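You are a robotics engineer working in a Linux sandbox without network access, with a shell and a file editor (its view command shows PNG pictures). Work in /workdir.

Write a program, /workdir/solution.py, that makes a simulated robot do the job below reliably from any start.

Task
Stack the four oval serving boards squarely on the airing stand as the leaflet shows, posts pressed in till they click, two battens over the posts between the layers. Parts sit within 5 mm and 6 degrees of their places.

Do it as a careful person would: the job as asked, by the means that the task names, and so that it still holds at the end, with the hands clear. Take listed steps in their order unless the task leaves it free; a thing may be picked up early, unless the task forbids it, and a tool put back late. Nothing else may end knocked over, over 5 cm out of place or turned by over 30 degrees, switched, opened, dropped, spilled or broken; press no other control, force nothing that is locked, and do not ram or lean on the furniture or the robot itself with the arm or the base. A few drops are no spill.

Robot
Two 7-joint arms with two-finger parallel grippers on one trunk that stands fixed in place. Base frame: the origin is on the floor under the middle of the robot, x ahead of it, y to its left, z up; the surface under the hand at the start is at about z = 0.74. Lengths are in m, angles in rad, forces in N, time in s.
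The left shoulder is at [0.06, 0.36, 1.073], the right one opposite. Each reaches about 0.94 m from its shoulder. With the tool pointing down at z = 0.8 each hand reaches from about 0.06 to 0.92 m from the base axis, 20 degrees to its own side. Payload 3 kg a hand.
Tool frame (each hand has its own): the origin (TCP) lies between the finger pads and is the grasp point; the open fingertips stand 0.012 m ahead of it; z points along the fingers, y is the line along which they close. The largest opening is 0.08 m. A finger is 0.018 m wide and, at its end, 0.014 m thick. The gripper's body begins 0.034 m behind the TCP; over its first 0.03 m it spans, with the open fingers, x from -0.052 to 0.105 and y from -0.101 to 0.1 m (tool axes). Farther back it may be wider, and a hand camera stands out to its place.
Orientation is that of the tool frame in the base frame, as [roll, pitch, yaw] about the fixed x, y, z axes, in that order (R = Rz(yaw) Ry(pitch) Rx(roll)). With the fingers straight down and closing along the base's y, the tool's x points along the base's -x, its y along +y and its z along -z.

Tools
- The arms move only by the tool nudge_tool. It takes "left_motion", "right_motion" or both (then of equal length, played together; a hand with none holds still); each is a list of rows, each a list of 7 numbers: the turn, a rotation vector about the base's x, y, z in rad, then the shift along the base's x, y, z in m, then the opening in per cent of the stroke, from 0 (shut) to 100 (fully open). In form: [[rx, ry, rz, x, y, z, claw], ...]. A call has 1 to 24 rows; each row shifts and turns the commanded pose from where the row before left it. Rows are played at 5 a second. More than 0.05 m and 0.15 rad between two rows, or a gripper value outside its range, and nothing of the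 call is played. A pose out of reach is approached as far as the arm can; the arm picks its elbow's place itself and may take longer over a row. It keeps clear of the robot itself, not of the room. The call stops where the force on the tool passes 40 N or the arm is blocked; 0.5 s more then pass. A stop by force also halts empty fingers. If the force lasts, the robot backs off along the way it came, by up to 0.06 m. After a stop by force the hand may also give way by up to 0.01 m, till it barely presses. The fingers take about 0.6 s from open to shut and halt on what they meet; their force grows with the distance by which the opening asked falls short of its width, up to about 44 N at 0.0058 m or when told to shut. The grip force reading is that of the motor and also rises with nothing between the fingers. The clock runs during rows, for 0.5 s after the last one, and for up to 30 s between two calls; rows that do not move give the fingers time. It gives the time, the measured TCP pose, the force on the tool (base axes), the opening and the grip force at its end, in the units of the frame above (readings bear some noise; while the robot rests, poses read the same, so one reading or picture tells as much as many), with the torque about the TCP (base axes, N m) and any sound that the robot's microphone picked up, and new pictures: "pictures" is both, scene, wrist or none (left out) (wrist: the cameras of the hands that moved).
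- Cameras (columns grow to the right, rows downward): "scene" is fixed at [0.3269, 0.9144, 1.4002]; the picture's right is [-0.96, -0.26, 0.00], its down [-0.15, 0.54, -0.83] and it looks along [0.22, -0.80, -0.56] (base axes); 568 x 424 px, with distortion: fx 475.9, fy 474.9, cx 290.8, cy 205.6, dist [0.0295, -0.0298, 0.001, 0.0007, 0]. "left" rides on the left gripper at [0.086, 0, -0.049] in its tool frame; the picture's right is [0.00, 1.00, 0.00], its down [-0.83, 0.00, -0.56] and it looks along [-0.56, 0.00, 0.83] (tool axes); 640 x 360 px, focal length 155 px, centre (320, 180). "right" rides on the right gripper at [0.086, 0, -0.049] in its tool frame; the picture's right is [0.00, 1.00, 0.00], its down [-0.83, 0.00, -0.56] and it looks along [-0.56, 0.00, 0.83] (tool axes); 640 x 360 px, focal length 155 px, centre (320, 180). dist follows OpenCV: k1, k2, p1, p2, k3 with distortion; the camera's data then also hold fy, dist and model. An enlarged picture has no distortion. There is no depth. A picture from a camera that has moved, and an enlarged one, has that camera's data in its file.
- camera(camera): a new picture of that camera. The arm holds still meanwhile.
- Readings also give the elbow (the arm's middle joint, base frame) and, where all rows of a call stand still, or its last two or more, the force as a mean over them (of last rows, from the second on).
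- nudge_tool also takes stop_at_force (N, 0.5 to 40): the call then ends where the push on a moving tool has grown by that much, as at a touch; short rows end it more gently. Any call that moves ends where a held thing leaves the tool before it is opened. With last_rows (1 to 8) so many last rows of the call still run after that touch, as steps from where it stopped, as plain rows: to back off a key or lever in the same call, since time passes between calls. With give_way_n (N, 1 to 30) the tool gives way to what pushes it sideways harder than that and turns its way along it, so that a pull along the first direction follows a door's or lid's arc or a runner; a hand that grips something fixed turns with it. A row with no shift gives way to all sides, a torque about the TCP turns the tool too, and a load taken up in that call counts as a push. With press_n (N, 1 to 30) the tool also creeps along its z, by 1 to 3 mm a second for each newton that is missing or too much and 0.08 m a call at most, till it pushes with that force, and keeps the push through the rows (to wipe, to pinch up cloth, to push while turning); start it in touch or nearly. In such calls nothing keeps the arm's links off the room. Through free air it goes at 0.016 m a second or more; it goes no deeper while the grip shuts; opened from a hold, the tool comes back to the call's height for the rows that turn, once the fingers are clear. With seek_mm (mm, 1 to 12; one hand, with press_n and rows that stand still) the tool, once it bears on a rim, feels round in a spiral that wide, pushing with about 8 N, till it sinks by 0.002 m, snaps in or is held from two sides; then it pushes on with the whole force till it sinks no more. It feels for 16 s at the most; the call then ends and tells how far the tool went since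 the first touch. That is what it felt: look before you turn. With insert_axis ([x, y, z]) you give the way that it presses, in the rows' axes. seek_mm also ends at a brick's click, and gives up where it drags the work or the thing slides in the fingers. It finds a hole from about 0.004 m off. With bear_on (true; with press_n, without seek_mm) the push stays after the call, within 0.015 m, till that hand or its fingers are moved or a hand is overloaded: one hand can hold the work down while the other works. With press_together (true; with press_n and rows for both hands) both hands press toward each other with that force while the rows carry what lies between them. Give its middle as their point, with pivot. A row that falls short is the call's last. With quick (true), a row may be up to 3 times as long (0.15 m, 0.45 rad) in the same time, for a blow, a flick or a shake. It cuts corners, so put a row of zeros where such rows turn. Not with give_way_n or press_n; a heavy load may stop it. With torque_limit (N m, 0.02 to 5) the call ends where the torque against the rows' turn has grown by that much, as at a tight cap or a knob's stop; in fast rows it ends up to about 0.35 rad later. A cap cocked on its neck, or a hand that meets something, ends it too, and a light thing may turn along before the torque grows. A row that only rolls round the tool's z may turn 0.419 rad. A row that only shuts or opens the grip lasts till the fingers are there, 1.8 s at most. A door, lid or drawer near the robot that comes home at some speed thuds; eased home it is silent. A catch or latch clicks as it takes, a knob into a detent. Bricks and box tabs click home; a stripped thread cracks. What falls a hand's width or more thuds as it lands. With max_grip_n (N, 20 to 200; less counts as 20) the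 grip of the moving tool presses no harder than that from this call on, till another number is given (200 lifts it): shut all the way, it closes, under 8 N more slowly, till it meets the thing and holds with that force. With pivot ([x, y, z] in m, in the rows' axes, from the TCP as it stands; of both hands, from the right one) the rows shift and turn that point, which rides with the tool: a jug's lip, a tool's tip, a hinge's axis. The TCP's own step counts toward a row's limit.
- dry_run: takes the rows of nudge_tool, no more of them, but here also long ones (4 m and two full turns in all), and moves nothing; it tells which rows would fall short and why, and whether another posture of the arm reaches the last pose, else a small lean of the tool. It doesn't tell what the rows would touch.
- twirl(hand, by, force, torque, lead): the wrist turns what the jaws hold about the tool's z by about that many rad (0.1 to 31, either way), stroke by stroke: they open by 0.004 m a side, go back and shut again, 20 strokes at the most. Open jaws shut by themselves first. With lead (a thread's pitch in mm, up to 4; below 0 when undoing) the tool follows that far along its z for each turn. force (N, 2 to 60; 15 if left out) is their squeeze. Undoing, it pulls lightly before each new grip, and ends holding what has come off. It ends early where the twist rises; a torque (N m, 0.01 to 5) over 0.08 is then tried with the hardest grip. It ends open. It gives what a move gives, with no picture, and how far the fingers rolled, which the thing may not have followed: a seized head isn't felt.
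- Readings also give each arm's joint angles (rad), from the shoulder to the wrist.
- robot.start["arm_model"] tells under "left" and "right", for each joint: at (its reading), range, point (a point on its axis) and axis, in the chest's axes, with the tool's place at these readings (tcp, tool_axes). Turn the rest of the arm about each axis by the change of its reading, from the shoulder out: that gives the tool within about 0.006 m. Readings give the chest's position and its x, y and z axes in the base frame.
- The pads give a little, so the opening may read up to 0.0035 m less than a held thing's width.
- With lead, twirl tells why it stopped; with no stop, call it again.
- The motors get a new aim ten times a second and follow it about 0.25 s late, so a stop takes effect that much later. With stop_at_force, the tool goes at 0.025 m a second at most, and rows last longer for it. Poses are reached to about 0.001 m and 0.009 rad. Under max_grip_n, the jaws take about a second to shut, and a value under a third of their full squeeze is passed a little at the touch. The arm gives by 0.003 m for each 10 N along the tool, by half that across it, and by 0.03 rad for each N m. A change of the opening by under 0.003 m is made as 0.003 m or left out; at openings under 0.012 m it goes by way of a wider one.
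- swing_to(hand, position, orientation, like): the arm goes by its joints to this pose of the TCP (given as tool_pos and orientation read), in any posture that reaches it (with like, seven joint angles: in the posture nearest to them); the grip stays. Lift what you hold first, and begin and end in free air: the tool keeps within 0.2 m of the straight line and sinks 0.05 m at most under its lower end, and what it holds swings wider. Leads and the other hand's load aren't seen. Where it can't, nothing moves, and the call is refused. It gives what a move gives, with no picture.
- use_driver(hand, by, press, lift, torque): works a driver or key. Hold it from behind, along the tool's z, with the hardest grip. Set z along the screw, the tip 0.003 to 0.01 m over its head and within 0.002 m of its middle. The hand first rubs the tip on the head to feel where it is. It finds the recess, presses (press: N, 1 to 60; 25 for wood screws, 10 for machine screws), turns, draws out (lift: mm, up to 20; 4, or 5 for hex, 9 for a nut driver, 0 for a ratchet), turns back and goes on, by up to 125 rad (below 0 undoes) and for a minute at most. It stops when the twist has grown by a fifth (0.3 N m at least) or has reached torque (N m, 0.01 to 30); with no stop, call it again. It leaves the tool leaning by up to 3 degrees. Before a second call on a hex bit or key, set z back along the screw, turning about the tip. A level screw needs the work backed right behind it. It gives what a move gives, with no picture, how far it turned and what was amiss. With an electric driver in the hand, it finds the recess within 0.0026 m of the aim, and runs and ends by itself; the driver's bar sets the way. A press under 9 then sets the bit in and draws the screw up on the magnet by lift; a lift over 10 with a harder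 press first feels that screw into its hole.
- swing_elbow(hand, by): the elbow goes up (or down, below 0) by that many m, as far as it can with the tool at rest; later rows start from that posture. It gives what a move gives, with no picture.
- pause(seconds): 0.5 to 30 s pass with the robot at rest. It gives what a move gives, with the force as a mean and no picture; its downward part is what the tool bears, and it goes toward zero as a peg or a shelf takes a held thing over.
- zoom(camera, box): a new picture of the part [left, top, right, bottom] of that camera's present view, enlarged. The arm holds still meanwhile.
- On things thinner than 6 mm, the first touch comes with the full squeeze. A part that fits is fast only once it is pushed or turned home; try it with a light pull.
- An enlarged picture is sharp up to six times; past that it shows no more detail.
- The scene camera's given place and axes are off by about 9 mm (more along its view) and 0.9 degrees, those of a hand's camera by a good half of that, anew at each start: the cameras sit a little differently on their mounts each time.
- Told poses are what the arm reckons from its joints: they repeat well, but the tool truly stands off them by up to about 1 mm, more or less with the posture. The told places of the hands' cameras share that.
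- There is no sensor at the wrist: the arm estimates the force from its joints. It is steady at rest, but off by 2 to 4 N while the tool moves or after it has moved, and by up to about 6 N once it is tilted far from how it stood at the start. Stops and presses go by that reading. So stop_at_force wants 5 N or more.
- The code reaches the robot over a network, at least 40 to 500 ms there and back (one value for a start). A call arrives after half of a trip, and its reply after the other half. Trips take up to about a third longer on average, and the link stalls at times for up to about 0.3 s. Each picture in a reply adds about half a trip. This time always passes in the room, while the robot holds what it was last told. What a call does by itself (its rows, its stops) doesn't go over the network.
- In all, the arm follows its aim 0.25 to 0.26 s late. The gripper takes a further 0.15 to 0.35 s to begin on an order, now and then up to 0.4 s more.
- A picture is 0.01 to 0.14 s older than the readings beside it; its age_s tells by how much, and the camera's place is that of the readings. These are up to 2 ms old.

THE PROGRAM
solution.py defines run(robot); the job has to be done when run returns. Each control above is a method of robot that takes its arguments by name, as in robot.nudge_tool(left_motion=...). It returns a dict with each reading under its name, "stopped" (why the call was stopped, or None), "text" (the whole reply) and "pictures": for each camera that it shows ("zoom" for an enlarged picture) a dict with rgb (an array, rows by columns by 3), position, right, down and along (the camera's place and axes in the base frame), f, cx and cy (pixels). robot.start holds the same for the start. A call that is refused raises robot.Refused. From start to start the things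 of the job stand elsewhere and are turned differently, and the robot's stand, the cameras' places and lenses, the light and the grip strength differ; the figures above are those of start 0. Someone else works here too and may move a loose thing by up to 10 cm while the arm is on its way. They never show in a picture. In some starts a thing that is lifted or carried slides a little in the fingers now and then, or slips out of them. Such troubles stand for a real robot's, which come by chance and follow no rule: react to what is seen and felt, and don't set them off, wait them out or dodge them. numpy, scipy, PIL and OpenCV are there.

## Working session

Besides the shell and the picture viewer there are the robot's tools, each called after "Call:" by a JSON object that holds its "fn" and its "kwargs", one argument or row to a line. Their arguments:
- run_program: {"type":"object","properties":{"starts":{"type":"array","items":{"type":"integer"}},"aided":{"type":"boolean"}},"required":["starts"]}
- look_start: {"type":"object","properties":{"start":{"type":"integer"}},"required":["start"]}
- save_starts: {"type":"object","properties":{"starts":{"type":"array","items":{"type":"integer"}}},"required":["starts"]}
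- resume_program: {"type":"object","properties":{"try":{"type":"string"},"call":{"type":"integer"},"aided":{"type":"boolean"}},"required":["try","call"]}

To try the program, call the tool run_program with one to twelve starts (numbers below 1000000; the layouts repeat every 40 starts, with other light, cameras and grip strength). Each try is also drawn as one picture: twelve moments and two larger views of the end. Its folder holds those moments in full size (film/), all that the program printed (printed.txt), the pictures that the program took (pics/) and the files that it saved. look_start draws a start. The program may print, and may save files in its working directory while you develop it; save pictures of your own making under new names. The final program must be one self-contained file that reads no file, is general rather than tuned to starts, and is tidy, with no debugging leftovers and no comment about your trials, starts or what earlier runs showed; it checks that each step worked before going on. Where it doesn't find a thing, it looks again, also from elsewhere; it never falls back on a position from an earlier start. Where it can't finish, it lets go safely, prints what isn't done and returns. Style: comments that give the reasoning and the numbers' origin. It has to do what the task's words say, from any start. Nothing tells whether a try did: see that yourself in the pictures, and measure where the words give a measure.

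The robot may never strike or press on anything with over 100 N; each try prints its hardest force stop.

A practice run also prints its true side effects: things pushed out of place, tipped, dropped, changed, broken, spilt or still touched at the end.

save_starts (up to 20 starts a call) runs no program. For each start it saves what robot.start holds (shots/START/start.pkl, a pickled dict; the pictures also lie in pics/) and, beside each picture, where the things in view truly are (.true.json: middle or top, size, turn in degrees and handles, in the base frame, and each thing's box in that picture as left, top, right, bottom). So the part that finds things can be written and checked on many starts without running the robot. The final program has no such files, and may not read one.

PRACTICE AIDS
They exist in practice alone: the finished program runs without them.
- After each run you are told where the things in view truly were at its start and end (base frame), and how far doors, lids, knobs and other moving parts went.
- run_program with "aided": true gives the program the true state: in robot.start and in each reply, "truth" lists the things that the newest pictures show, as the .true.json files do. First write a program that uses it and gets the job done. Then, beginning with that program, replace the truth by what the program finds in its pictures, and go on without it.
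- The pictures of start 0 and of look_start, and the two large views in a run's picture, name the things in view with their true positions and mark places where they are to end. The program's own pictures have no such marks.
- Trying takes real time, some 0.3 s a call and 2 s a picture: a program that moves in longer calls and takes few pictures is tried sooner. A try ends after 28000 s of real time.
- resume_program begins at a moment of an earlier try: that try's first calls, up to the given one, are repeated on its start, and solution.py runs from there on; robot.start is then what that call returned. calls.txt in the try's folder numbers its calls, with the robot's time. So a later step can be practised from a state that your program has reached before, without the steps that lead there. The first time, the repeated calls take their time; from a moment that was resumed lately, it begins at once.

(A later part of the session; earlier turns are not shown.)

View /tmp/m0.png

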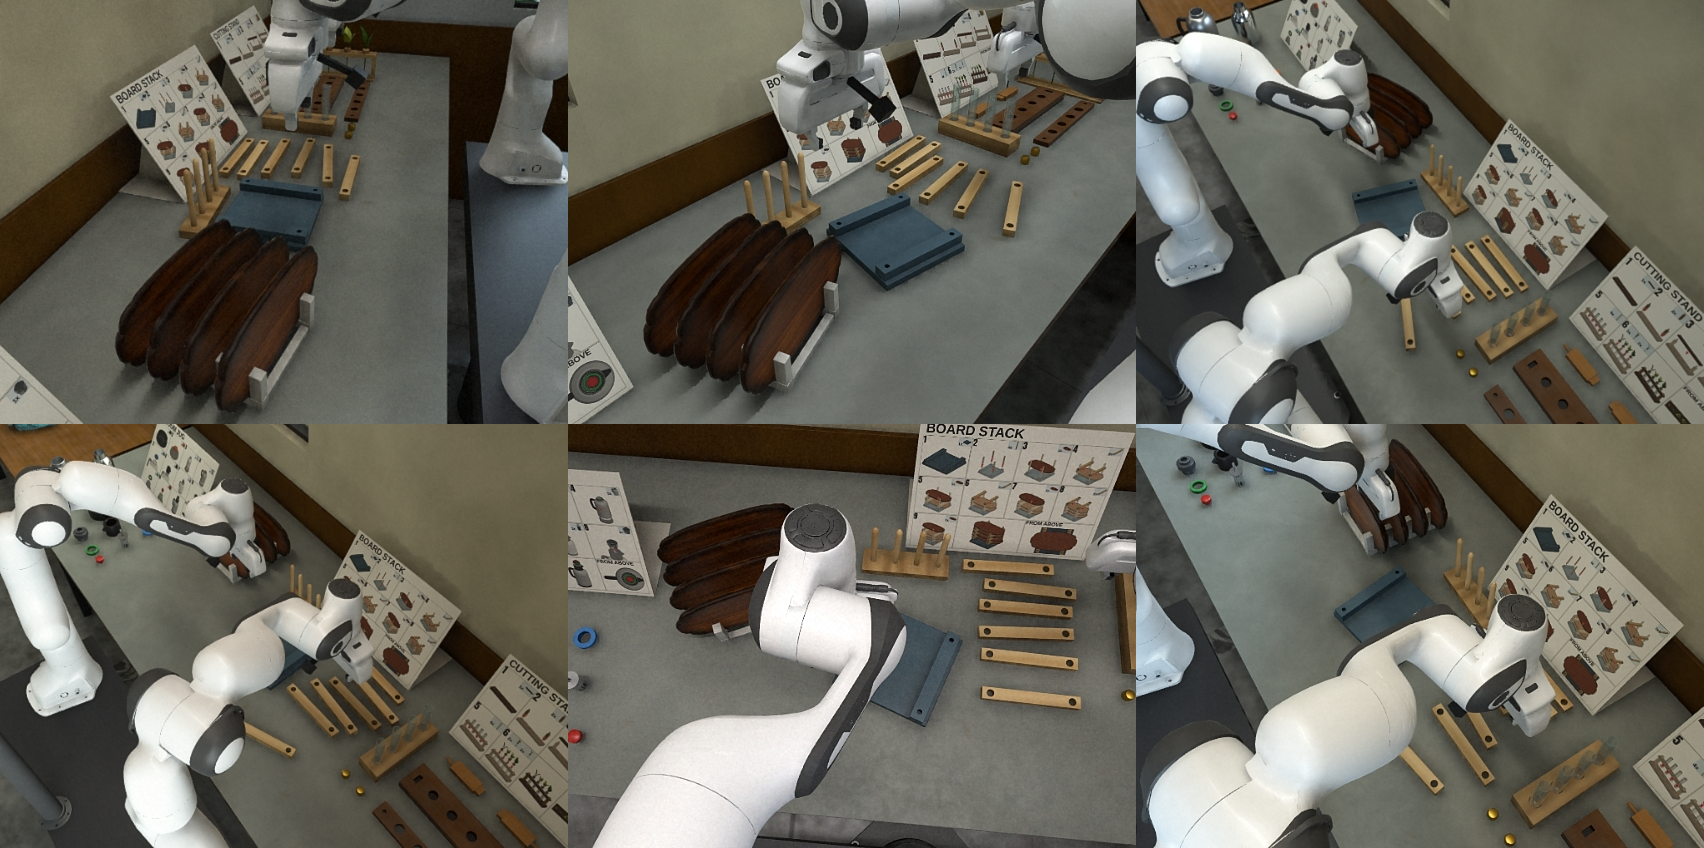

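View /tmp/m6.png

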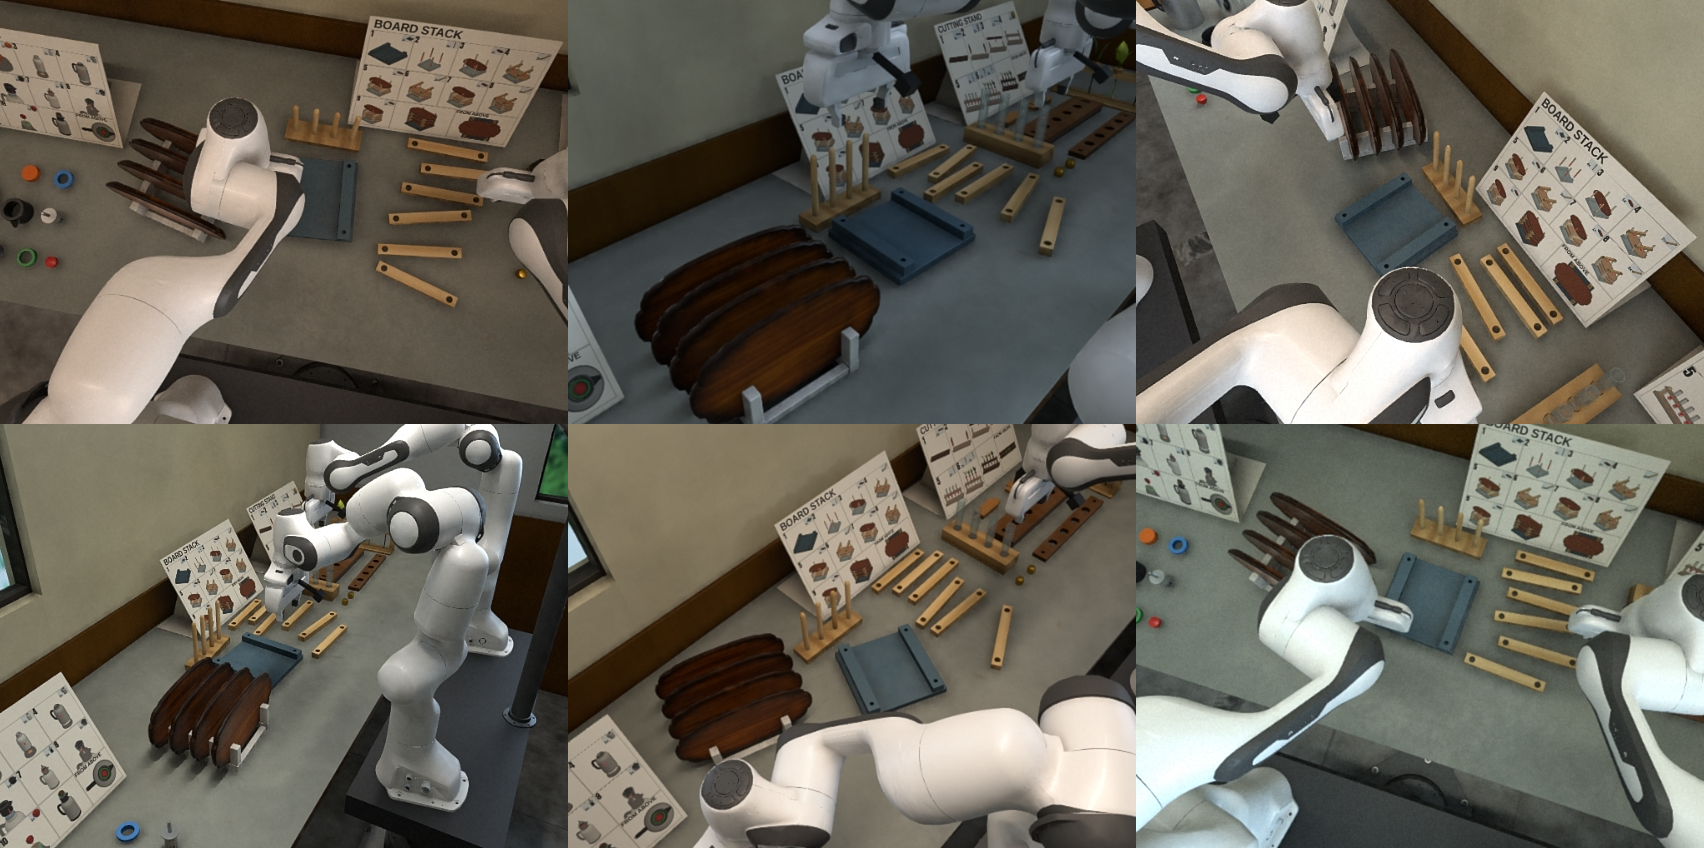

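```bash
cd /workdir; cat > solution.py <<'E'
import numpy as np
from PIL import Image
def run(robot):
    def z(name,cam,box):
        r=robot.zoom(camera=cam,box=box)
        p=r['pictures']['zoom']
        print(name,{k:(v if k!='rgb' else v.shape) for k,v in p.items()}, r['time_s'])
        Image.fromarray(p['rgb']).save(name+'.png')
        return r
    r=z('leaf','scene',[335,0,568,140])
    print(r['text'])
    z('leaf1','scene',[350,5,450,65])
    z('leaf2','scene',[450,5,550,70])
    z('leaf3','scene',[345,55,445,135])
    z('leaf4','scene',[440,60,540,135])
    z('posts','scene',[285,90,395,165])
    z('boards','scene',[80,70,240,230])
    z('l1','left',[100,60,320,240])
    z('l2','left',[300,40,600,240])
E
```

```text
(no output)
```

Call:
{"fn": "run_program", "kwargs": {
  "starts": [4],
  "aided": true
}}

```text
start 4: the program crashed; ended at 1 s after 1 calls; force stops 0; side effects: none; picture: runs/003_start4/film.png
truly, at the start (base frame, m): airing stand middle [0.546, 0.121, 0.761], turned -111.0 degrees; oval serving board middle [0.626, 0.443, 0.832], turned -66.0 degrees; spacer batten middle [0.49, -0.166, 0.75], turned 178.0 degrees; spacer batten middle [0.576, -0.164, 0.75], turned 178.0 degrees; oval serving board middle [0.679, 0.467, 0.832], turned -66.0 degrees; spacer batten middle [0.635, -0.158, 0.75], turned -177.0 degrees; spacer batten middle [0.694, -0.157, 0.75], turned 179.0 degrees; oval serving board middle [0.732, 0.491, 0.832], turned -66.0 degrees; spacer batten middle [0.742, -0.168, 0.75], turned 177.0 degrees; spacer batten middle [0.793, -0.119, 0.75], turned -179.0 degrees; oval serving board middle [0.784, 0.515, 0.832], turned -66.0 degrees; corner post middle [0.785, 0.193, 0.826], turned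 89.0 degrees; corner post middle [0.784, 0.143, 0.826], turned 89.0 degrees; corner post middle [0.783, 0.093, 0.826], turned 89.0 degrees; corner post middle [0.783, 0.043, 0.826], turned 89.0 degrees; glass tube middle [0.651, -0.405, 0.818], turned 90.0 degrees
truly, at the end (base frame, m): airing stand middle [0.546, 0.121, 0.761], turned -111.0 degrees; oval serving board middle [0.626, 0.443, 0.832], turned -66.0 degrees; spacer batten middle [0.49, -0.166, 0.75], turned 178.0 degrees; spacer batten middle [0.576, -0.164, 0.75], turned 178.0 degrees; oval serving board middle [0.679, 0.467, 0.832], turned -66.0 degrees; spacer batten middle [0.635, -0.158, 0.75], turned -177.0 degrees; spacer batten middle [0.694, -0.157, 0.75], turned 179.0 degrees; oval serving board middle [0.732, 0.491, 0.832], turned -66.0 degrees; spacer batten middle [0.742, -0.168, 0.75], turned 177.0 degrees; spacer batten middle [0.793, -0.119, 0.75], turned -179.0 degrees; oval serving board middle [0.784, 0.515, 0.832], turned -66.0 degrees; corner post middle [0.785, 0.193, 0.826], turned 89.0 degrees; corner post middle [0.784, 0.143, 0.826], turned 89.0 degrees; corner post middle [0.783, 0.093, 0.826], turned 89.0 degrees; corner post middle [0.783, 0.043, 0.826], turned 89.0 degrees; glass tube middle [0.651, -0.405, 0.818], turned 90.0 degrees
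Traceback (most recent call last):
  File "solution.py", line 10, in run
    r=z('leaf','scene',[335,0,568,140])
  File "solution.py", line 7, in z
    print(name,{k:(v if k!='rgb' else v.shape) for k,v in p.items()}, r['time_s'])
                                                                      ~^^^^^^^^^^
KeyError: 'time_s'
```

```bash
cd /workdir; sed -i "s/, r\['time_s'\])/, list(r.keys()))/" solution.py; cat runs/003_start4/printed.txt | head; ls -R runs/003_start4
```

```text
Traceback (most recent call last):
  File "solution.py", line 10, in run
    r=z('leaf','scene',[335,0,568,140])
  File "solution.py", line 7, in z
    print(name,{k:(v if k!='rgb' else v.shape) for k,v in p.items()}, r['time_s'])
                                                                      ~^^^^^^^^^^
runs/003_start4:
calls.txt
film
film.png
pics
printed.txt
solution.py

runs/003_start4/film:
00_0s.png
01_0s.png
02_0s.png
03_0s.png
04_0s.png
05_0s.png
06_1s.png
07_1s.png
08_1s.png
09_1s.png
10_1s.png
11_1s.png

runs/003_start4/pics:
000_left.json
000_left.png
000_right.json
000_right.png
000_scene.json
000_scene.png
001_zoom.json
001_zoom.png
```

Call:
{"fn": "run_program", "kwargs": {
  "starts": [4],
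  "aided": true
}}

```text
start 4: the program ran to its end; ended at 7 s after 9 calls; force stops 0; side effects: none; picture: runs/004_start4/film.png
truly, at the start (base frame, m): airing stand middle [0.546, 0.121, 0.761], turned -111.0 degrees; oval serving board middle [0.626, 0.443, 0.832], turned -66.0 degrees; spacer batten middle [0.49, -0.166, 0.75], turned 178.0 degrees; spacer batten middle [0.576, -0.164, 0.75], turned 178.0 degrees; oval serving board middle [0.679, 0.467, 0.832], turned -66.0 degrees; spacer batten middle [0.635, -0.158, 0.75], turned -177.0 degrees; spacer batten middle [0.694, -0.157, 0.75], turned 179.0 degrees; oval serving board middle [0.732, 0.491, 0.832], turned -66.0 degrees; spacer batten middle [0.742, -0.168, 0.75], turned 177.0 degrees; spacer batten middle [0.793, -0.119, 0.75], turned -179.0 degrees; oval serving board middle [0.784, 0.515, 0.832], turned -66.0 degrees; corner post middle [0.785, 0.193, 0.826], turned 89.0 degrees; corner post middle [0.784, 0.143, 0.826], turned 89.0 degrees; corner post middle [0.783, 0.093, 0.826], turned 89.0 degrees; corner post middle [0.783, 0.043, 0.826], turned 89.0 degrees; glass tube middle [0.651, -0.405, 0.818], turned 90.0 degrees
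truly, at the end (base frame, m): airing stand middle [0.546, 0.121, 0.761], turned -111.0 degrees; oval serving board middle [0.626, 0.443, 0.832], turned -66.0 degrees; spacer batten middle [0.49, -0.166, 0.75], turned 178.0 degrees; spacer batten middle [0.576, -0.164, 0.75], turned 178.0 degrees; oval serving board middle [0.679, 0.467, 0.832], turned -66.0 degrees; spacer batten middle [0.635, -0.158, 0.75], turned -177.0 degrees; spacer batten middle [0.694, -0.157, 0.75], turned 179.0 degrees; oval serving board middle [0.732, 0.491, 0.832], turned -66.0 degrees; spacer batten middle [0.742, -0.168, 0.75], turned 177.0 degrees; spacer batten middle [0.793, -0.119, 0.75], turned -179.0 degrees; oval serving board middle [0.784, 0.515, 0.832], turned -66.0 degrees; corner post middle [0.785, 0.193, 0.826], turned 89.0 degrees; corner post middle [0.784, 0.143, 0.826], turned 89.0 degrees; corner post middle [0.783, 0.093, 0.826], turned 89.0 degrees; corner post middle [0.783, 0.043, 0.826], turned 89.0 degrees; glass tube middle [0.651, -0.405, 0.818], turned 90.0 degrees
h', 'pictures']
leaf2 {'position': array([0.2634, 0.1745, 1.8433]), 'right': array([ 0.0607, -0.9982,  0.    ]), 'down': array([-0.9519, -0.0578, -0.3009]), 'along': array([ 0.3003,  0.0183, -0.9537]), 'f': 2951.8, 'cx': -907.4, 'cy': 1171.4, 'age_s': 0.039, 'rgb': (421, 568, 3)} ['stopped', 'text', '5.73 times; it has an f, cx and cy of its own', 'truth', 'pictures']
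leaf3 {'position': array([0.2634, 0.1745, 1.8433]), 'right': array([ 0.0607, -0.9982,  0.    ]), 'down': array([-0.9519, -0.0578, -0.3009]), 'along': array([ 0.3003,  0.0183, -0.9537]), 'f': 2709.6, 'cx': -262.6, 'cy': 792.5, 'age_s': 0.028, 'rgb': (421, 568, 3)} ['stopped', 'text', '5.26 times; it has an f, cx and cy of its own', 'truth', 'pictures']
leaf4 {'position': array([0.2634, 0.1745, 1.8433]), 'right': array([ 0.0607, -0.9982,  0.    ]), 'down': array([-0.9519, -0.0578, -0.3009]), 'along': array([ 0.3003,  0.0183, -0.9537]), 'f': 2896.0, 'cx': -829.9, 'cy': 817.5, 'age_s': 0.035, 'rgb': (421, 568, 3)} ['stopped', 'text', '5.62 times; it has an f, cx and cy of its own', 'truth', 'pictures']
posts {'position': array([0.2634, 0.1745, 1.8433]), 'right': array([ 0.0607, -0.9982,  0.    ]), 'down': array([-0.9519, -0.0578, -0.3009]), 'along': array([ 0.3003,  0.0183, -0.9537]), 'f': 2663.5, 'cx': 30.0, 'cy': 615.1, 'age_s': 0.031, 'rgb': (421, 568, 3)} ['stopped', 'text', '5.17 times; it has an f, cx and cy of its own', 'truth', 'pictures']
boards {'position': array([0.2634, 0.1745, 1.8433]), 'right': array([ 0.0607, -0.9982,  0.    ]), 'down': array([-0.9519, -0.0578, -0.3009]), 'along': array([ 0.3003,  0.0183, -0.9537]), 'f': 1354.0, 'cx': 626.8, 'cy': 356.8, 'age_s': 0.047, 'rgb': (421, 568, 3)} ['stopped', 'text', '2.63 times; it has an f, cx and cy of its own', 'truth', 'pictures']
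l1 {'position': array([0.4475, 0.2548, 1.1157]), 'right': array([ 8.0e-04,  1.0e+00, -1.8e-03]), 'down': array([8.266e-01, 4.000e-04, 5.628e-01]), 'along': array([ 0.5628, -0.0019, -0.8266]), 'f': 310.0, 'cx': 540.0, 'cy': 240.0, 'age_s': 0.032, 'rgb': (360, 640, 3)} ['stopped', 'text', '2.00 times; it has an f, cx and cy of its own', 'truth', 'pictures']
l2 {'position': array([0.4475, 0.2548, 1.1157]), 'right': array([ 8.0e-04,  1.0e+00, -1.8e-03]), 'down': array([8.266e-01, 4.000e-04, 5.628e-01]), 'along': array([ 0.5628, -0.0019, -0.8266]), 'f': 279.0, 'cx': 86.0, 'cy': 252.0, 'age_s': 0.035, 'rgb': (360, 640, 3)} ['stopped', 'text', '1.80 times; it has an f, cx and cy of its own', 'truth', 'pictures']
```

```bash
cd /workdir/runs/004_start4; ls; head -12 printed.txt | cut -c1-600; python3 -c "
from PIL import Image
import numpy as np
a=[np.array(Image.open(f'leaf{i}.png')) for i in (1,2,3,4)]
Image.fromarray(np.vstack([np.hstack(a[:2]),np.hstack(a[2:])])).resize((1704,1263),Image.LANCZOS).save('/tmp/leaf.png')
a=[np.array(Image.open(f'{i}.png')) for i in ('posts','boards')]
Image.fromarray(np.hstack(a)).save('/tmp/pb.png')
"
```

```text
boards.png
calls.txt
film
film.png
l1.png
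l2.png
leaf.png
leaf1.png
leaf2.png
leaf3.png
leaf4.png
pics
posts.png
printed.txt
solution.py
leaf {'position': array([0.2634, 0.1745, 1.8433]), 'right': array([ 0.0607, -0.9982,  0.    ]), 'down': array([-0.9519, -0.0578, -0.3009]), 'along': array([ 0.3003,  0.0183, -0.9537]), 'f': 1265.2, 'cx': -108.1, 'cy': 539.1, 'age_s': 0.043, 'rgb': (421, 568, 3)} ['stopped', 'text', '2.46 times; it has an f, cx and cy of its own', 'truth', 'pictures']
2.46 times; it has an f, cx and cy of its own
leaf1 {'position': array([0.2634, 0.1745, 1.8433]), 'right': array([ 0.0607, -0.9982,  0.    ]), 'down': array([-0.9519, -0.0578, -0.3009]), 'along': array([ 0.3003,  0.0183, -0.9537]), 'f': 2939.5, 'cx': -336.5, 'cy': 1183.3, 'age_s': 0.029, 'rgb': (421, 568, 3)} ['stopped', 'text', '5.71 times; it has an f, cx and cy of its own', 'truth', 'pictures']
leaf2 {'position': array([0.2634, 0.1745, 1.8433]), 'right': array([ 0.0607, -0.9982,  0.    ]), 'down': array([-0.9519, -0.0578, -0.3009]), 'along': array([ 0.3003,  0.0183, -0.9537]), 'f': 2951.8, 'cx': -907.4, 'cy': 1171.4, 'age_s': 0.039, 'rgb': (421, 568, 3)} ['stopped', 'text', '5.73 times; it has an f, cx and cy of its own', 'truth', 'pictures']
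leaf3 {'position': array([0.2634, 0.1745, 1.8433]), 'right': array([ 0.0607, -0.9982,  0.    ]), 'down': array([-0.9519, -0.0578, -0.3009]), 'along': array([ 0.3003,  0.0183, -0.9537]), 'f': 2709.6, 'cx': -262.6, 'cy': 792.5, 'age_s': 0.028, 'rgb': (421, 568, 3)} ['stopped', 'text', '5.26 times; it has an f, cx and cy of its own', 'truth', 'pictures']
leaf4 {'position': array([0.2634, 0.1745, 1.8433]), 'right': array([ 0.0607, -0.9982,  0.    ]), 'down': array([-0.9519, -0.0578, -0.3009]), 'along': array([ 0.3003,  0.0183, -0.9537]), 'f': 2896.0, 'cx': -829.9, 'cy': 817.5, 'age_s': 0.035, 'rgb': (421, 568, 3)} ['stopped', 'text', '5.62 times; it has an f, cx and cy of its own', 'truth', 'pictures']
posts {'position': array([0.2634, 0.1745, 1.8433]), 'right': array([ 0.0607, -0.9982,  0.    ]), 'down': array([-0.9519, -0.0578, -0.3009]), 'along': array([ 0.3003,  0.0183, -0.9537]), 'f': 2663.5, 'cx': 30.0, 'cy': 615.1, 'age_s': 0.031, 'rgb': (421, 568, 3)} ['stopped', 'text', '5.17 times; it has an f, cx and cy of its own', 'truth', 'pictures']
boards {'position': array([0.2634, 0.1745, 1.8433]), 'right': array([ 0.0607, -0.9982,  0.    ]), 'down': array([-0.9519, -0.0578, -0.3009]), 'along': array([ 0.3003,  0.0183, -0.9537]), 'f': 1354.0, 'cx': 626.8, 'cy': 356.8, 'age_s': 0.047, 'rgb': (421, 568, 3)} ['stopped', 'text', '2.63 times; it has an f, cx and cy of its own', 'truth', 'pictures']
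l1 {'position': array([0.4475, 0.2548, 1.1157]), 'right': array([ 8.0e-04,  1.0e+00, -1.8e-03]), 'down': array([8.266e-01, 4.000e-04, 5.628e-01]), 'along': array([ 0.5628, -0.0019, -0.8266]), 'f': 310.0, 'cx': 540.0, 'cy': 240.0, 'age_s': 0.032, 'rgb': (360, 640, 3)} ['stopped', 'text', '2.00 times; it has an f, cx and cy of its own', 'truth', 'pictures']
l2 {'position': array([0.4475, 0.2548, 1.1157]), 'right': array([ 8.0e-04,  1.0e+00, -1.8e-03]), 'down': array([8.266e-01, 4.000e-04, 5.628e-01]), 'along': array([ 0.5628, -0.0019, -0.8266]), 'f': 279.0, 'cx': 86.0, 'cy': 252.0, 'age_s': 0.035, 'rgb': (360, 640, 3)} ['stopped', 'text', '1.80 times; it has an f, cx and cy of its own', 'truth', 'pictures']
```

View /tmp/leaf.png

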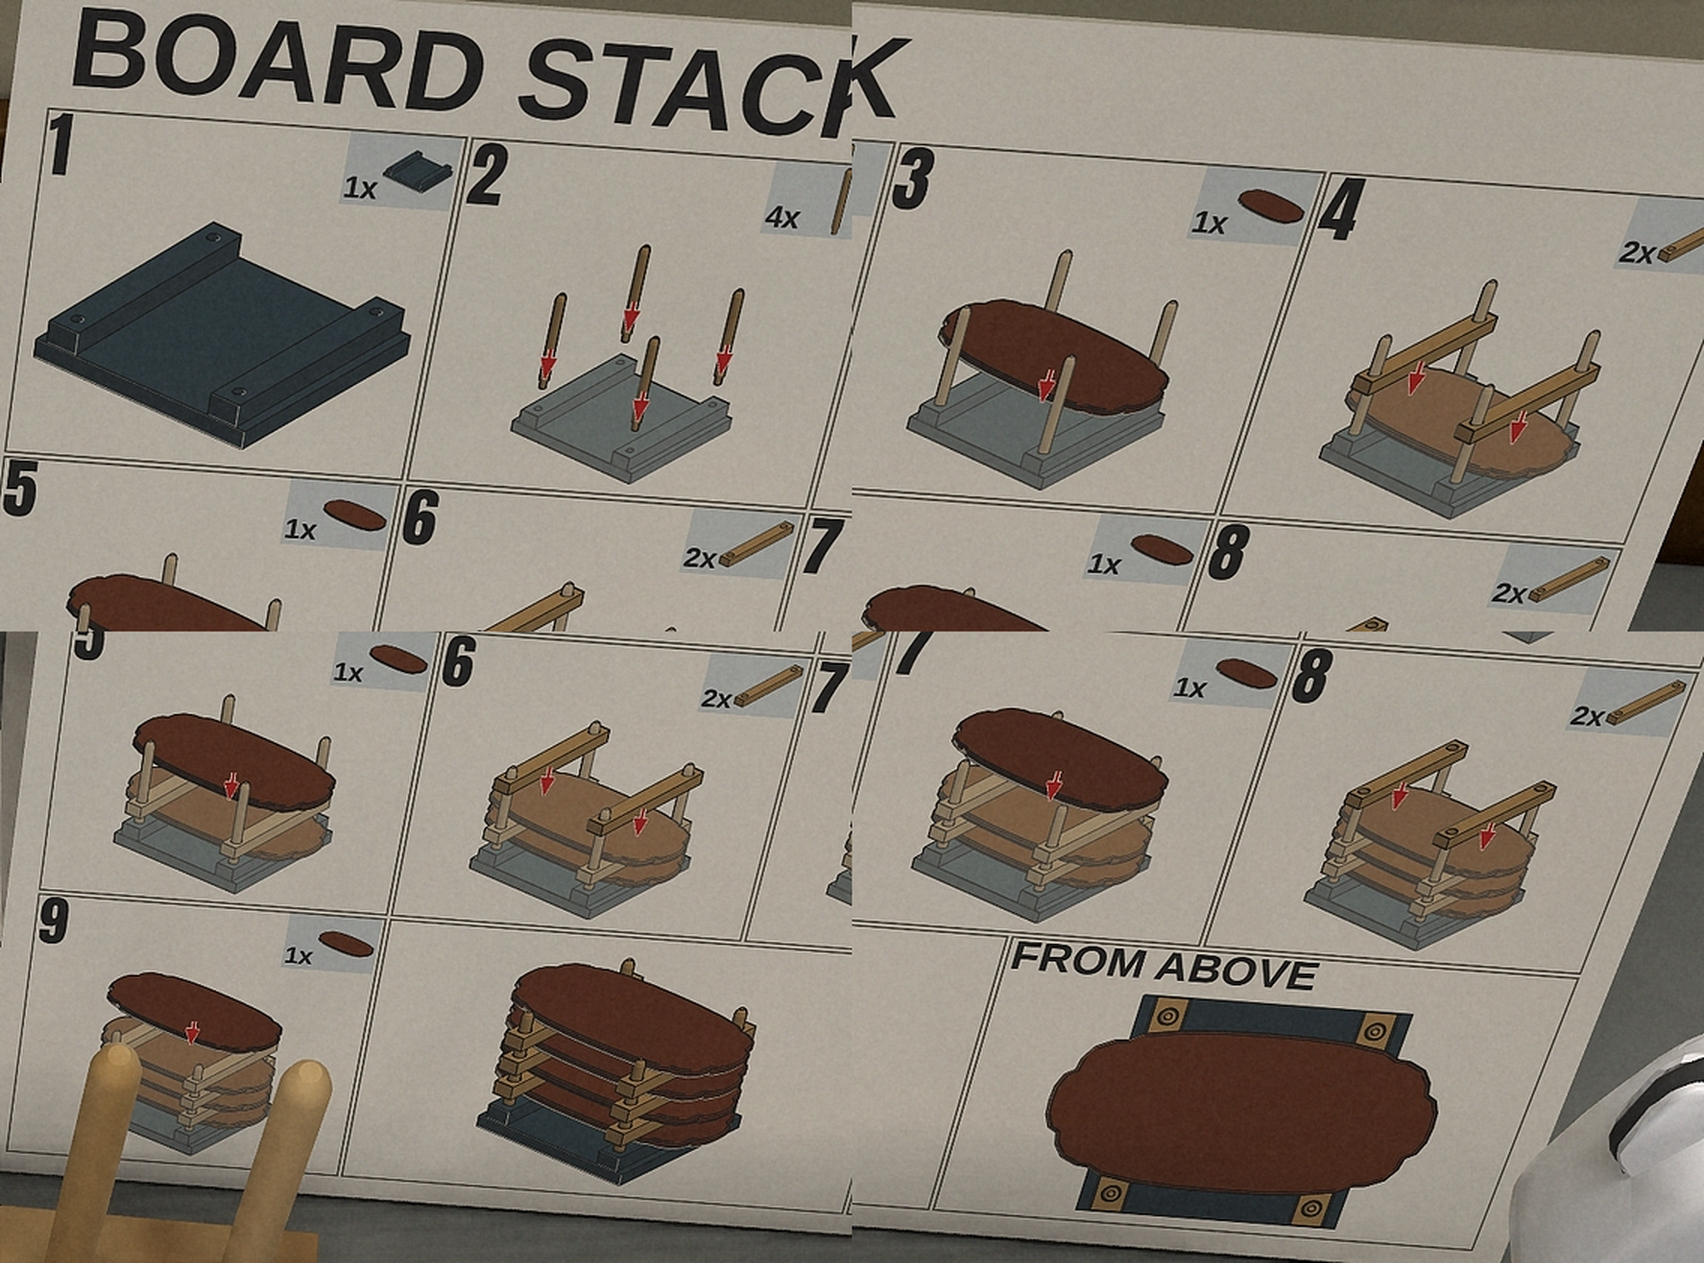

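View /tmp/pb.png

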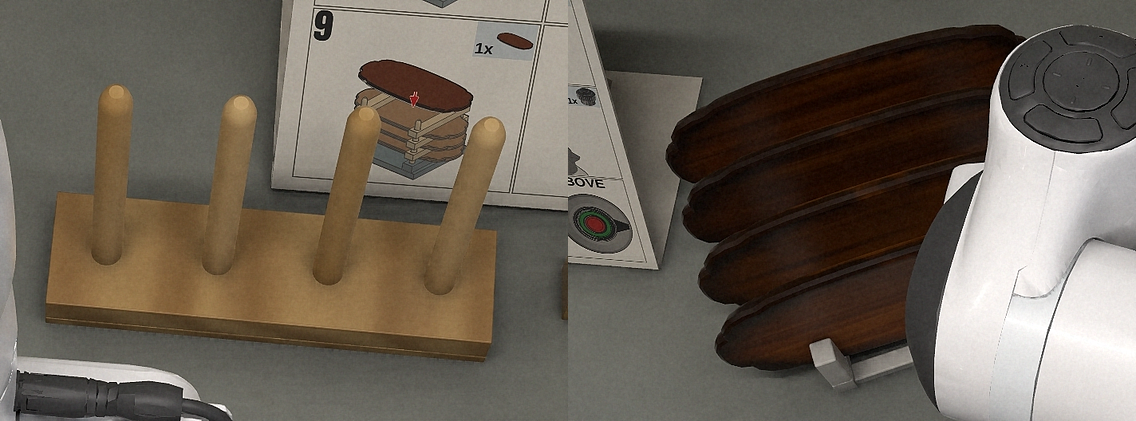

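View /workdir/runs/004_start4/film.png

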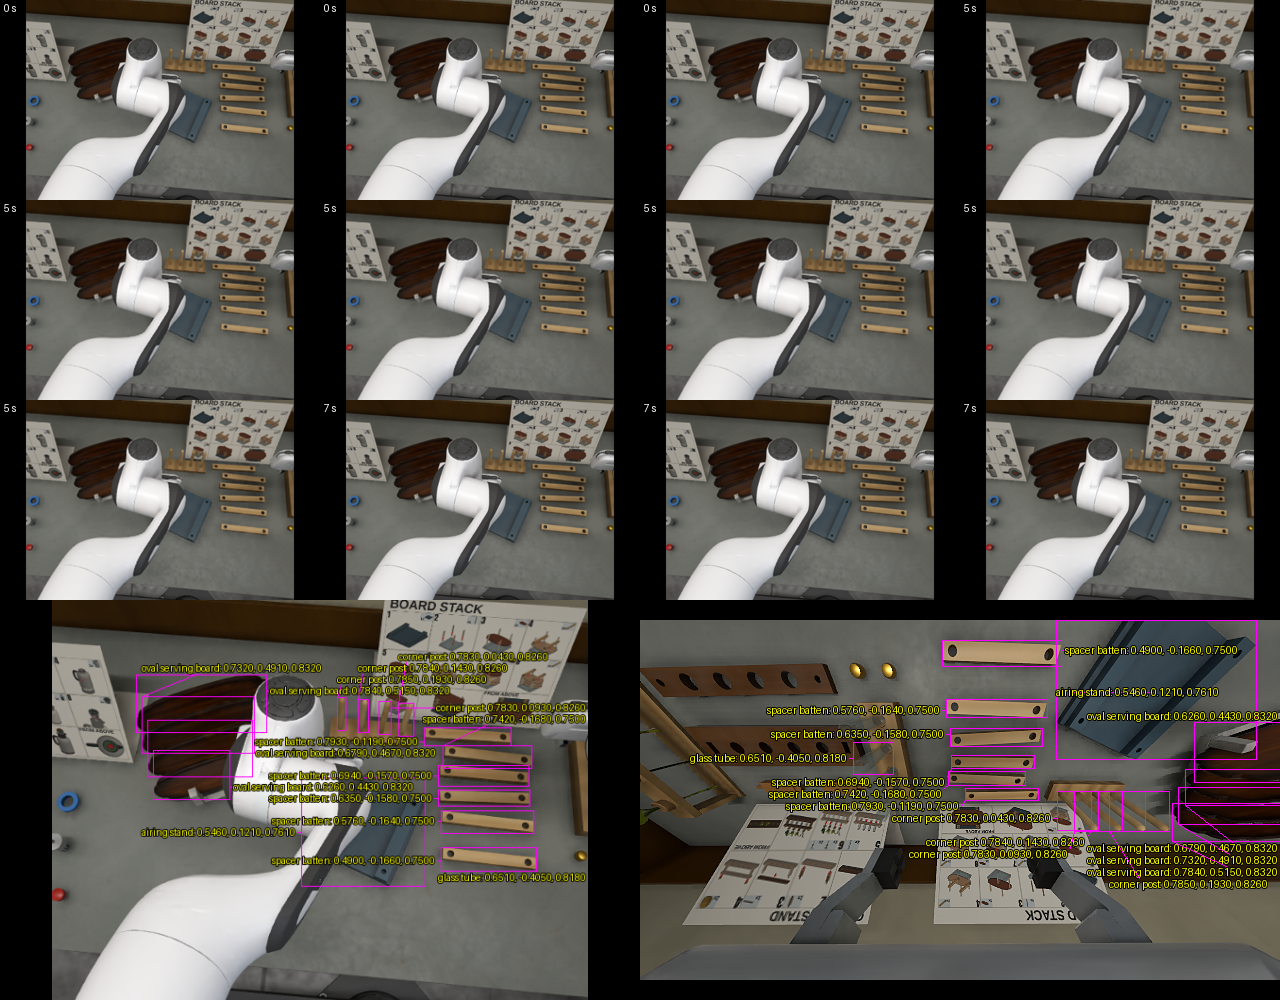

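```bash
mkdir -p /workdir/dev; cd /workdir; cat > dev/lib0.py <<'E'
import numpy as np, pickle
from scipy.spatial.transform import Rotation as Rot
from PIL import Image
def tool(yaw=0., lean=0.):
    """down; yaw about z; lean about closing axis (positive: camera looks more straight down)"""
    R0=np.diag([-1.,1,-1])
    return Rot.from_euler('z',yaw,degrees=True).as_matrix()@R0@Rot.from_euler('y',lean,degrees=True).as_matrix()
class B:
    def __init__(s,robot):
        s.r=robot; s.st=dict(robot.start); s.claw={h:min(100,100*s.st[h+'_opening']/0.08) for h in('left','right')}; s.n=0; s.log=[]
        s.pics={}
    def upd(s,r):
        s.st.update(r); return r
    def pos(s,h): return np.array(s.st[h+'_tool_pos'])
    def rot(s,h): return Rot.from_euler('xyz',s.st[h+'_orientation']).as_matrix()
    def rows(s,h,p,R,claw,step=0.04,astep=0.12):
        p0,R0=s.pos(h),s.rot(h)
        d=np.array(p)-p0; w=Rot.from_matrix(R@R0.T).as_rotvec()
        n=int(max(1,np.ceil(np.linalg.norm(d)/step),np.ceil(np.linalg.norm(w)/astep)))
        return [[*map(float,w/n),*map(float,d/n),float(claw)]]*n
    def move(s,h,p=None,R=None,claw=None,step=0.04,astep=0.12,**k):
        if claw is not None: s.claw[h]=claw
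        p=s.pos(h) if p is None else p; R=s.rot(h) if R is None else R
        rows=s.rows(h,p,R,s.claw[h],step,astep)
        for i in range(0,len(rows),24):
            r=s.upd(s.r.nudge_tool(**{h+'_motion':rows[i:i+24]},**k))
            if r['stopped']: print('STOP',r['stopped']); break
        e=s.pos(h)-p; ea=np.degrees(Rot.from_matrix(s.rot(h)@R.T).magnitude())
        print(h,'move',np.round(p,4),'err',np.round(e*1000,1),round(ea,2),'F',s.st[h+'_ft_force'],'op',s.st[h+'_opening'],'q',s.st[h+'_joint angles'],'t',s.st['time_s'])
        return r
    def snap(s,name,cam,box=None):
        r=s.r.zoom(camera=cam,box=[float(b) for b in box]) if box is not None else s.r.camera(camera=cam)
        p=r['pictures']['zoom' if box is not None else cam]
        if box is None: s.pics[cam]=p
        p=dict(p); p['truth']=r.get('truth')
        for h in('left','right'): p[h+'_pos']=s.pos(h); p[h+'_rot']=s.rot(h)
        Image.fromarray(p['rgb']).save(name+'.png'); pickle.dump(p,open(name+'.pkl','wb'))
        return p
    def at(s,name,cam,P,rad):
        c=s.pics[cam]; d=np.array(P)-c['position']; z=d@c['along']
        u=c['cx']+c['f']*(d@c['right'])/z; v=c['cy']+c['f']*(d@c['down'])/z; q=c['f']*rad/z
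        H,W=c['rgb'].shape[:2]
        return s.snap(name,cam,[max(0,u-q),max(0,v-q),min(W,u+q),min(H,v+q)])
E
cat > dev/e1.py <<'E'
def run(robot):
    b=B(robot)
    b.move('left',[0.60,0.043,1.0],tool(0,0))
    b.move('left',[0.68,0.043,0.97],tool(0,15))
    b.snap('stand','left'); b.at('standz','left',[0.617,0.043,0.78],0.125)
    for i,(dx,dy) in enumerate([(1,1),(1,-1),(-1,1),(-1,-1)]):
        b.at(f'hole{i}','left',[0.617+.088*dx,0.043+.085*dy,0.782],0.03)
    b.at('posts','left',[0.775,0.067,0.83],0.1)
    b.move('right',[0.60,-0.2,0.95],tool(0,0))
    b.snap('bat','right'); b.at('batz','right',[0.538,-0.227,0.76],0.08)
    b.move('right',[0.55,-0.25,1.1],tool(0,0))
    b.move('left',[0.60,0.2,1.08],tool(0,0))
    b.move('left',[0.60,0.41,1.08],tool(-11,0))
    b.snap('boards','left'); b.at('boardsz','left',[0.58,0.405,0.88],0.12)
    b.move('left',[0.42,0.43,1.0],tool(-11,-20))
    b.snap('boards2','left'); b.at('boards2z','left',[0.496,0.423,0.83],0.11)
    b.move('left',[0.42,0.43,1.08],tool(0,0))
    b.move('left',[0.55,0.15,1.08],tool(0,0))
    # right camera looks at the left gripper from the side
    b.move('right',[0.55,-0.12,1.12],tool(90,-45))
    b.snap('grip','right'); b.at('gripz','right',[0.53,0.15,1.17],0.13)
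    b.move('left',[0.55,0.15,1.08],tool(-90,0))
    b.snap('grip2','right'); b.at('grip2z','right',[0.55,0.15,1.17],0.13)
    b.move('left',claw=0); b.move('left')
    b.at('grip3z','right',[0.55,0.15,1.12],0.07)
    b.snap('fing','left')
    for p in ([0.85,0.36,0.9],[0.87,0.36,0.9],[0.89,0.36,0.9],[0.87,0.36,1.07]):
        rows=b.rows('left',p,tool(0,0),100,10,10)
        print(robot.dry_run(left_motion=rows))
E
cat dev/lib0.py dev/e1.py > solution.py
```

```text
(no output)
```

Call:
{"fn": "run_program", "kwargs": {
  "starts": [0],
  "aided": true
}}

```text
start 0: the program ran to its end; ended at 33 s after 36 calls; force stops 0; side effects: none; picture: runs/005_start0/film.png
truly, at the start (base frame, m): airing stand middle [0.617, 0.043, 0.761], turned -89.0 degrees; oval serving board middle [0.496, 0.423, 0.832], turned -101.0 degrees; spacer batten middle [0.468, -0.18, 0.75], turned -179.0 degrees; spacer batten middle [0.538, -0.227, 0.75], turned -169.0 degrees; oval serving board middle [0.553, 0.411, 0.832], turned -101.0 degrees; spacer batten middle [0.613, -0.253, 0.75], turned -178.0 degrees; spacer batten middle [0.688, -0.23, 0.75], turned 180.0 degrees; oval serving board middle [0.61, 0.4, 0.832], turned -101.0 degrees; spacer batten middle [0.747, -0.203, 0.75], turned -180.0 degrees; spacer batten middle [0.796, -0.204, 0.75], turned 179.0 degrees; oval serving board middle [0.667, 0.388, 0.832], turned -101.0 degrees; corner post middle [0.77, 0.142, 0.826], turned 93.0 degrees; corner post middle [0.773, 0.092, 0.826], turned 93.0 degrees; corner post middle [0.775, 0.042, 0.826], turned 93.0 degrees; corner post middle [0.778, -0.008, 0.826], turned 93.0 degrees; glass tube middle [0.595, -0.455, 0.818], turned 90.0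 degrees
truly, at the end (base frame, m): airing stand middle [0.617, 0.043, 0.761], turned -89.0 degrees; oval serving board middle [0.496, 0.423, 0.832], turned -101.0 degrees; spacer batten middle [0.468, -0.18, 0.75], turned -179.0 degrees; spacer batten middle [0.538, -0.227, 0.75], turned -169.0 degrees; oval serving board middle [0.553, 0.411, 0.832], turned -101.0 degrees; spacer batten middle [0.613, -0.253, 0.75], turned -178.0 degrees; spacer batten middle [0.688, -0.23, 0.75], turned 180.0 degrees; oval serving board middle [0.61, 0.4, 0.832], turned -101.0 degrees; spacer batten middle [0.747, -0.203, 0.75], turned -180.0 degrees; spacer batten middle [0.796, -0.204, 0.75], turned 179.0 degrees; oval serving board middle [0.667, 0.388, 0.832], turned -101.0 degrees; corner post middle [0.77, 0.142, 0.826], turned 93.0 degrees; corner post middle [0.773, 0.092, 0.826], turned 93.0 degrees; corner post middle [0.775, 0.042, 0.826], turned 93.0 degrees; corner post middle [0.778, -0.008, 0.826], turned 93.0 degrees; board holder middle [0.58, 0.406, 0.777], turned -101.0 degrees
0.037 m and 0.14 rad; no clear posture reaches the last pose from here; it does with the tool turned by [0.0, -0.524, 0.0] rad about the base axes)', 'truth': [{'name': 'airing stand', 'centre': [0.617, 0.043, 0.761], 'size': [0.22, 0.21, 0.042], 'yaw': -89.0, 'tilt': 0, 'foot_top_z': [0.74, 0.782]}, {'name': 'oval serving board', 'centre': [0.496, 0.423, 0.832], 'size': [0.32, 0.154, 0.018], 'yaw': -101.0, 'tilt': 89, 'foot_top_z': [0.755, 0.909]}, {'name': 'spacer batten', 'centre': [0.468, -0.18, 0.75], 'size': [0.026, 0.208, 0.02], 'yaw': -179.0, 'tilt': 0, 'foot_top_z': [0.74, 0.76]}, {'name': 'spacer batten', 'centre': [0.538, -0.227, 0.75], 'size': [0.026, 0.208, 0.02], 'yaw':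 -169.0, 'tilt': 0, 'foot_top_z': [0.74, 0.76]}, {'name': 'oval serving board', 'centre': [0.553, 0.411, 0.832], 'size': [0.32, 0.154, 0.018], 'yaw': -101.0, 'tilt': 89, 'foot_top_z': [0.755, 0.909]}, {'name': 'spacer batten', 'centre': [0.613, -0.253, 0.75], 'size': [0.026, 0.208, 0.02], 'yaw': -178.0, 'tilt': 0, 'foot_top_z': [0.74, 0.76]}, {'name': 'spacer batten', 'centre': [0.688, -0.23, 0.75], 'size': [0.026, 0.208, 0.02], 'yaw': 180.0, 'tilt': 0, 'foot_top_z': [0.74, 0.76]}, {'name': 'oval serving board', 'centre': [0.61, 0.4, 0.832], 'size': [0.32, 0.154, 0.018], 'yaw': -101.0, 'tilt': 89, 'foot_top_z': [0.755, 0.909]}, {'name': 'spacer batten', 'centre': [0.747, -0.203, 0.75], 'size': [0.026, 0.208, 0.02], 'yaw': -180.0, 'tilt': 0, 'foot_top_z': [0.74, 0.76]}, {'name': 'spacer batten', 'centre': [0.796, -0.204, 0.75], 'size': [0.026, 0.208, 0.02], 'yaw': 179.0, 'tilt': 0, 'foot_top_z': [0.74, 0.76]}, {'name': 'oval serving board', 'centre': [0.667, 0.388, 0.832], 'size': [0.32, 0.154, 0.018], 'yaw': -101.0, 'tilt': 89, 'foot_top_z': [0.755, 0.909]}, {'name': 'corner post', 'centre': [0.77, 0.142, 0.826], 'size': [0.014, 0.014, 0.159], 'yaw': 93.0, 'tilt': 0, 'foot_top_z': [0.747, 0.906]}, {'name': 'corner post', 'centre': [0.773, 0.092, 0.826], 'size': [0.014, 0.014, 0.159], 'yaw': 93.0, 'tilt': 0, 'foot_top_z': [0.747, 0.906]}, {'name': 'corner post', 'centre': [0.775, 0.042, 0.826], 'size': [0.014, 0.014, 0.159], 'yaw': 93.0, 'tilt': 0, 'foot_top_z': [0.747, 0.906]}, {'name': 'corner post', 'centre': [0.778, -0.008, 0.826], 'size': [0.014, 0.014, 0.159], 'yaw': 93.0, 'tilt': 0, 'foot_top_z': [0.747, 0.906]}, {'name': 'board holder', 'centre': [0.58, 0.406, 0.777], 'size': [0.188, 0.236, 0.075], 'yaw': -101.0, 'tilt': 0, 'foot_top_z': [0.74, 0.815]}], 'pictures':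 {}}
```

```bash
cd /workdir/runs/005_start0; cut -c1-330 printed.txt; cat > /workdir/dev/mont.py <<'E'
import sys, numpy as np
from PIL import Image
out=sys.argv[1]; n=int(sys.argv[2]); fs=sys.argv[3:]
ims=[Image.open(f).convert('RGB') for f in fs]
W=max(i.width for i in ims); H=max(i.height for i in ims)
m=Image.new('RGB',(W*n,H*((len(ims)+n-1)//n)))
for k,i in enumerate(ims): m.paste(i,(k%n*W,k//n*H))
m.save(out)
E
python3 ../../dev/mont.py /tmp/a.png 2 stand.png standz.png hole0.png hole3.png posts.png batz.png; python3 ../../dev/mont.py /tmp/b.png 2 boardsz.png boards2z.png gripz.png grip2z.png grip3z.png fing.png
```

```text
left move [0.6   0.043 1.   ] err [ 0.4 -0.1 -0.1] 0.17 F [-0.7, 0.3, 0.8] op 0.0801 q [0.374, 0.309, 0.171, 1.848, -0.063, 0.991, 0.571] t 1.6
left move [0.68  0.043 0.97 ] err [ 0.1 -0.4 -0.4] 0.2 F [-0.1, -0.1, 0.1] op 0.0801 q [0.33, 0.731, 0.166, 1.223, 0.009, 1.428, 0.464] t 2.9
right move [ 0.6  -0.2   0.95] err [-1.   0.4  0.5] 0.1 F [-1.3, 1.3, -2.2] op 0.0801 q [0.148, 0.197, 0.143, 2.149, -0.04, 0.799, 0.318] t 6.1
right move [ 0.55 -0.25  1.1 ] err [-0.1 -0.7 -0.3] 0.15 F [-1.9, 2.1, -2.7] op 0.0801 q [0.105, -0.161, 0.108, 2.176, 0.021, 1.122, 0.204] t 8.1
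left move [0.6  0.2  1.08] err [ 0.4 -0.8 -0.2] 0.2 F [-0.8, -0.7, -0.7] op 0.0801 q [0.187, 0.044, 0.105, 1.99, -0.005, 1.11, 0.291] t 10.7
left move [0.6  0.41 1.08] err [-1.4 -0.2  1.5] 0.41 F [0.8, -1.0, -0.2] op 0.0801 q [-0.005, -0.03, -0.086, 2.079, -0.005, 1.089, -0.276] t 13.2
left move [0.42 0.43 1.  ] err [ 1.   0.9 -1.7] 0.25 F [-0.2, -1.3, 0.5] op 0.0801 q [-0.047, -0.607, -0.209, 2.955, 0.052, 0.469, -0.476] t 16.0
left move [0.42 0.43 1.08] err [-0.8 -0.7  0.5] 0.26 F [0.5, -0.3, -0.6] op 0.0801 q [-0.15, -0.579, -0.037, 2.606, -0.023, 1.112, -0.171] t 17.9
left move [0.55 0.15 1.08] err [ 0.7  1.7 -0.5] 0.24 F [0.7, -0.8, 0.3] op 0.0801 q [0.061, -0.054, 0.335, 2.108, 0.023, 1.08, 0.386] t 20.9
right move [ 0.55 -0.12  1.12] err [ 0.2 -0.3  0.7] 0.17 F [-0.8, -0.7, -1.0] op 0.0801 q [0.412, -0.126, -0.147, 2.21, 0.899, 1.026, -1.782] t 24.5
left move [0.55 0.15 1.08] err [ 0.2 -0.6  0.1] 0.32 F [0.3, -1.2, -0.2] op 0.0801 q [0.106, -0.047, 0.297, 2.1, 0.01, 1.091, -1.175] t 29.1
left move [0.5502 0.1494 1.0801] err [0. 0. 0.] 0.11 F [0.4, -1.3, -0.3] op 0.0 q [0.106, -0.047, 0.295, 2.1, 0.01, 1.091, -1.175] t 31.1
left move [0.5502 0.1494 1.0801] err [0. 0. 0.] 0.0 F [0.4, -1.2, -0.4] op 0.0 q [0.106, -0.047, 0.295, 2.1, 0.01, 1.091, -1.175] t 31.9
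{'stopped': None, 'text': 'every row is in reach', 'every row is in reach': '', 'truth': [{'name': 'airing stand', 'centre': [0.617, 0.043, 0.761], 'size': [0.22, 0.21, 0.042], 'yaw': -89.0, 'tilt': 0, 'foot_top_z': [0.74, 0.782]}, {'name': 'oval serving board', 'centre': [0.496, 0.423, 0.832], 'size': [0.32, 0.154, 0.018], 'yaw
{'stopped': None, 'text': 'left hand would fall short: row 1 (row 1: the arm is stretched; short by 0.004 m and 0.017 rad; no clear posture reaches the last pose from here; it does with the tool turned by [0.367, -0.367, 0.0] rad about the base axes)', 'left hand would fall short': 'row 1 (row 1: the arm is stretched; short by 0
{'stopped': None, 'text': 'left hand would fall short: row 1 (row 1: the arm is stretched; short by 0.031 m and 0.105 rad; no clear posture reaches the last pose from here; it does with the tool turned by [0.0, -0.524, 0.0] rad about the base axes)', 'left hand would fall short': 'row 1 (row 1: the arm is stretched; short by 0.0
{'stopped': None, 'text': 'left hand would fall short: row 1 (row 1: the arm is stretched; short by 0.037 m and 0.14 rad; no clear posture reaches the last pose from here; it does with the tool turned by [0.0, -0.524, 0.0] rad about the base axes)', 'left hand would fall short': 'row 1 (row 1: the arm is stretched; short by 0.03
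```

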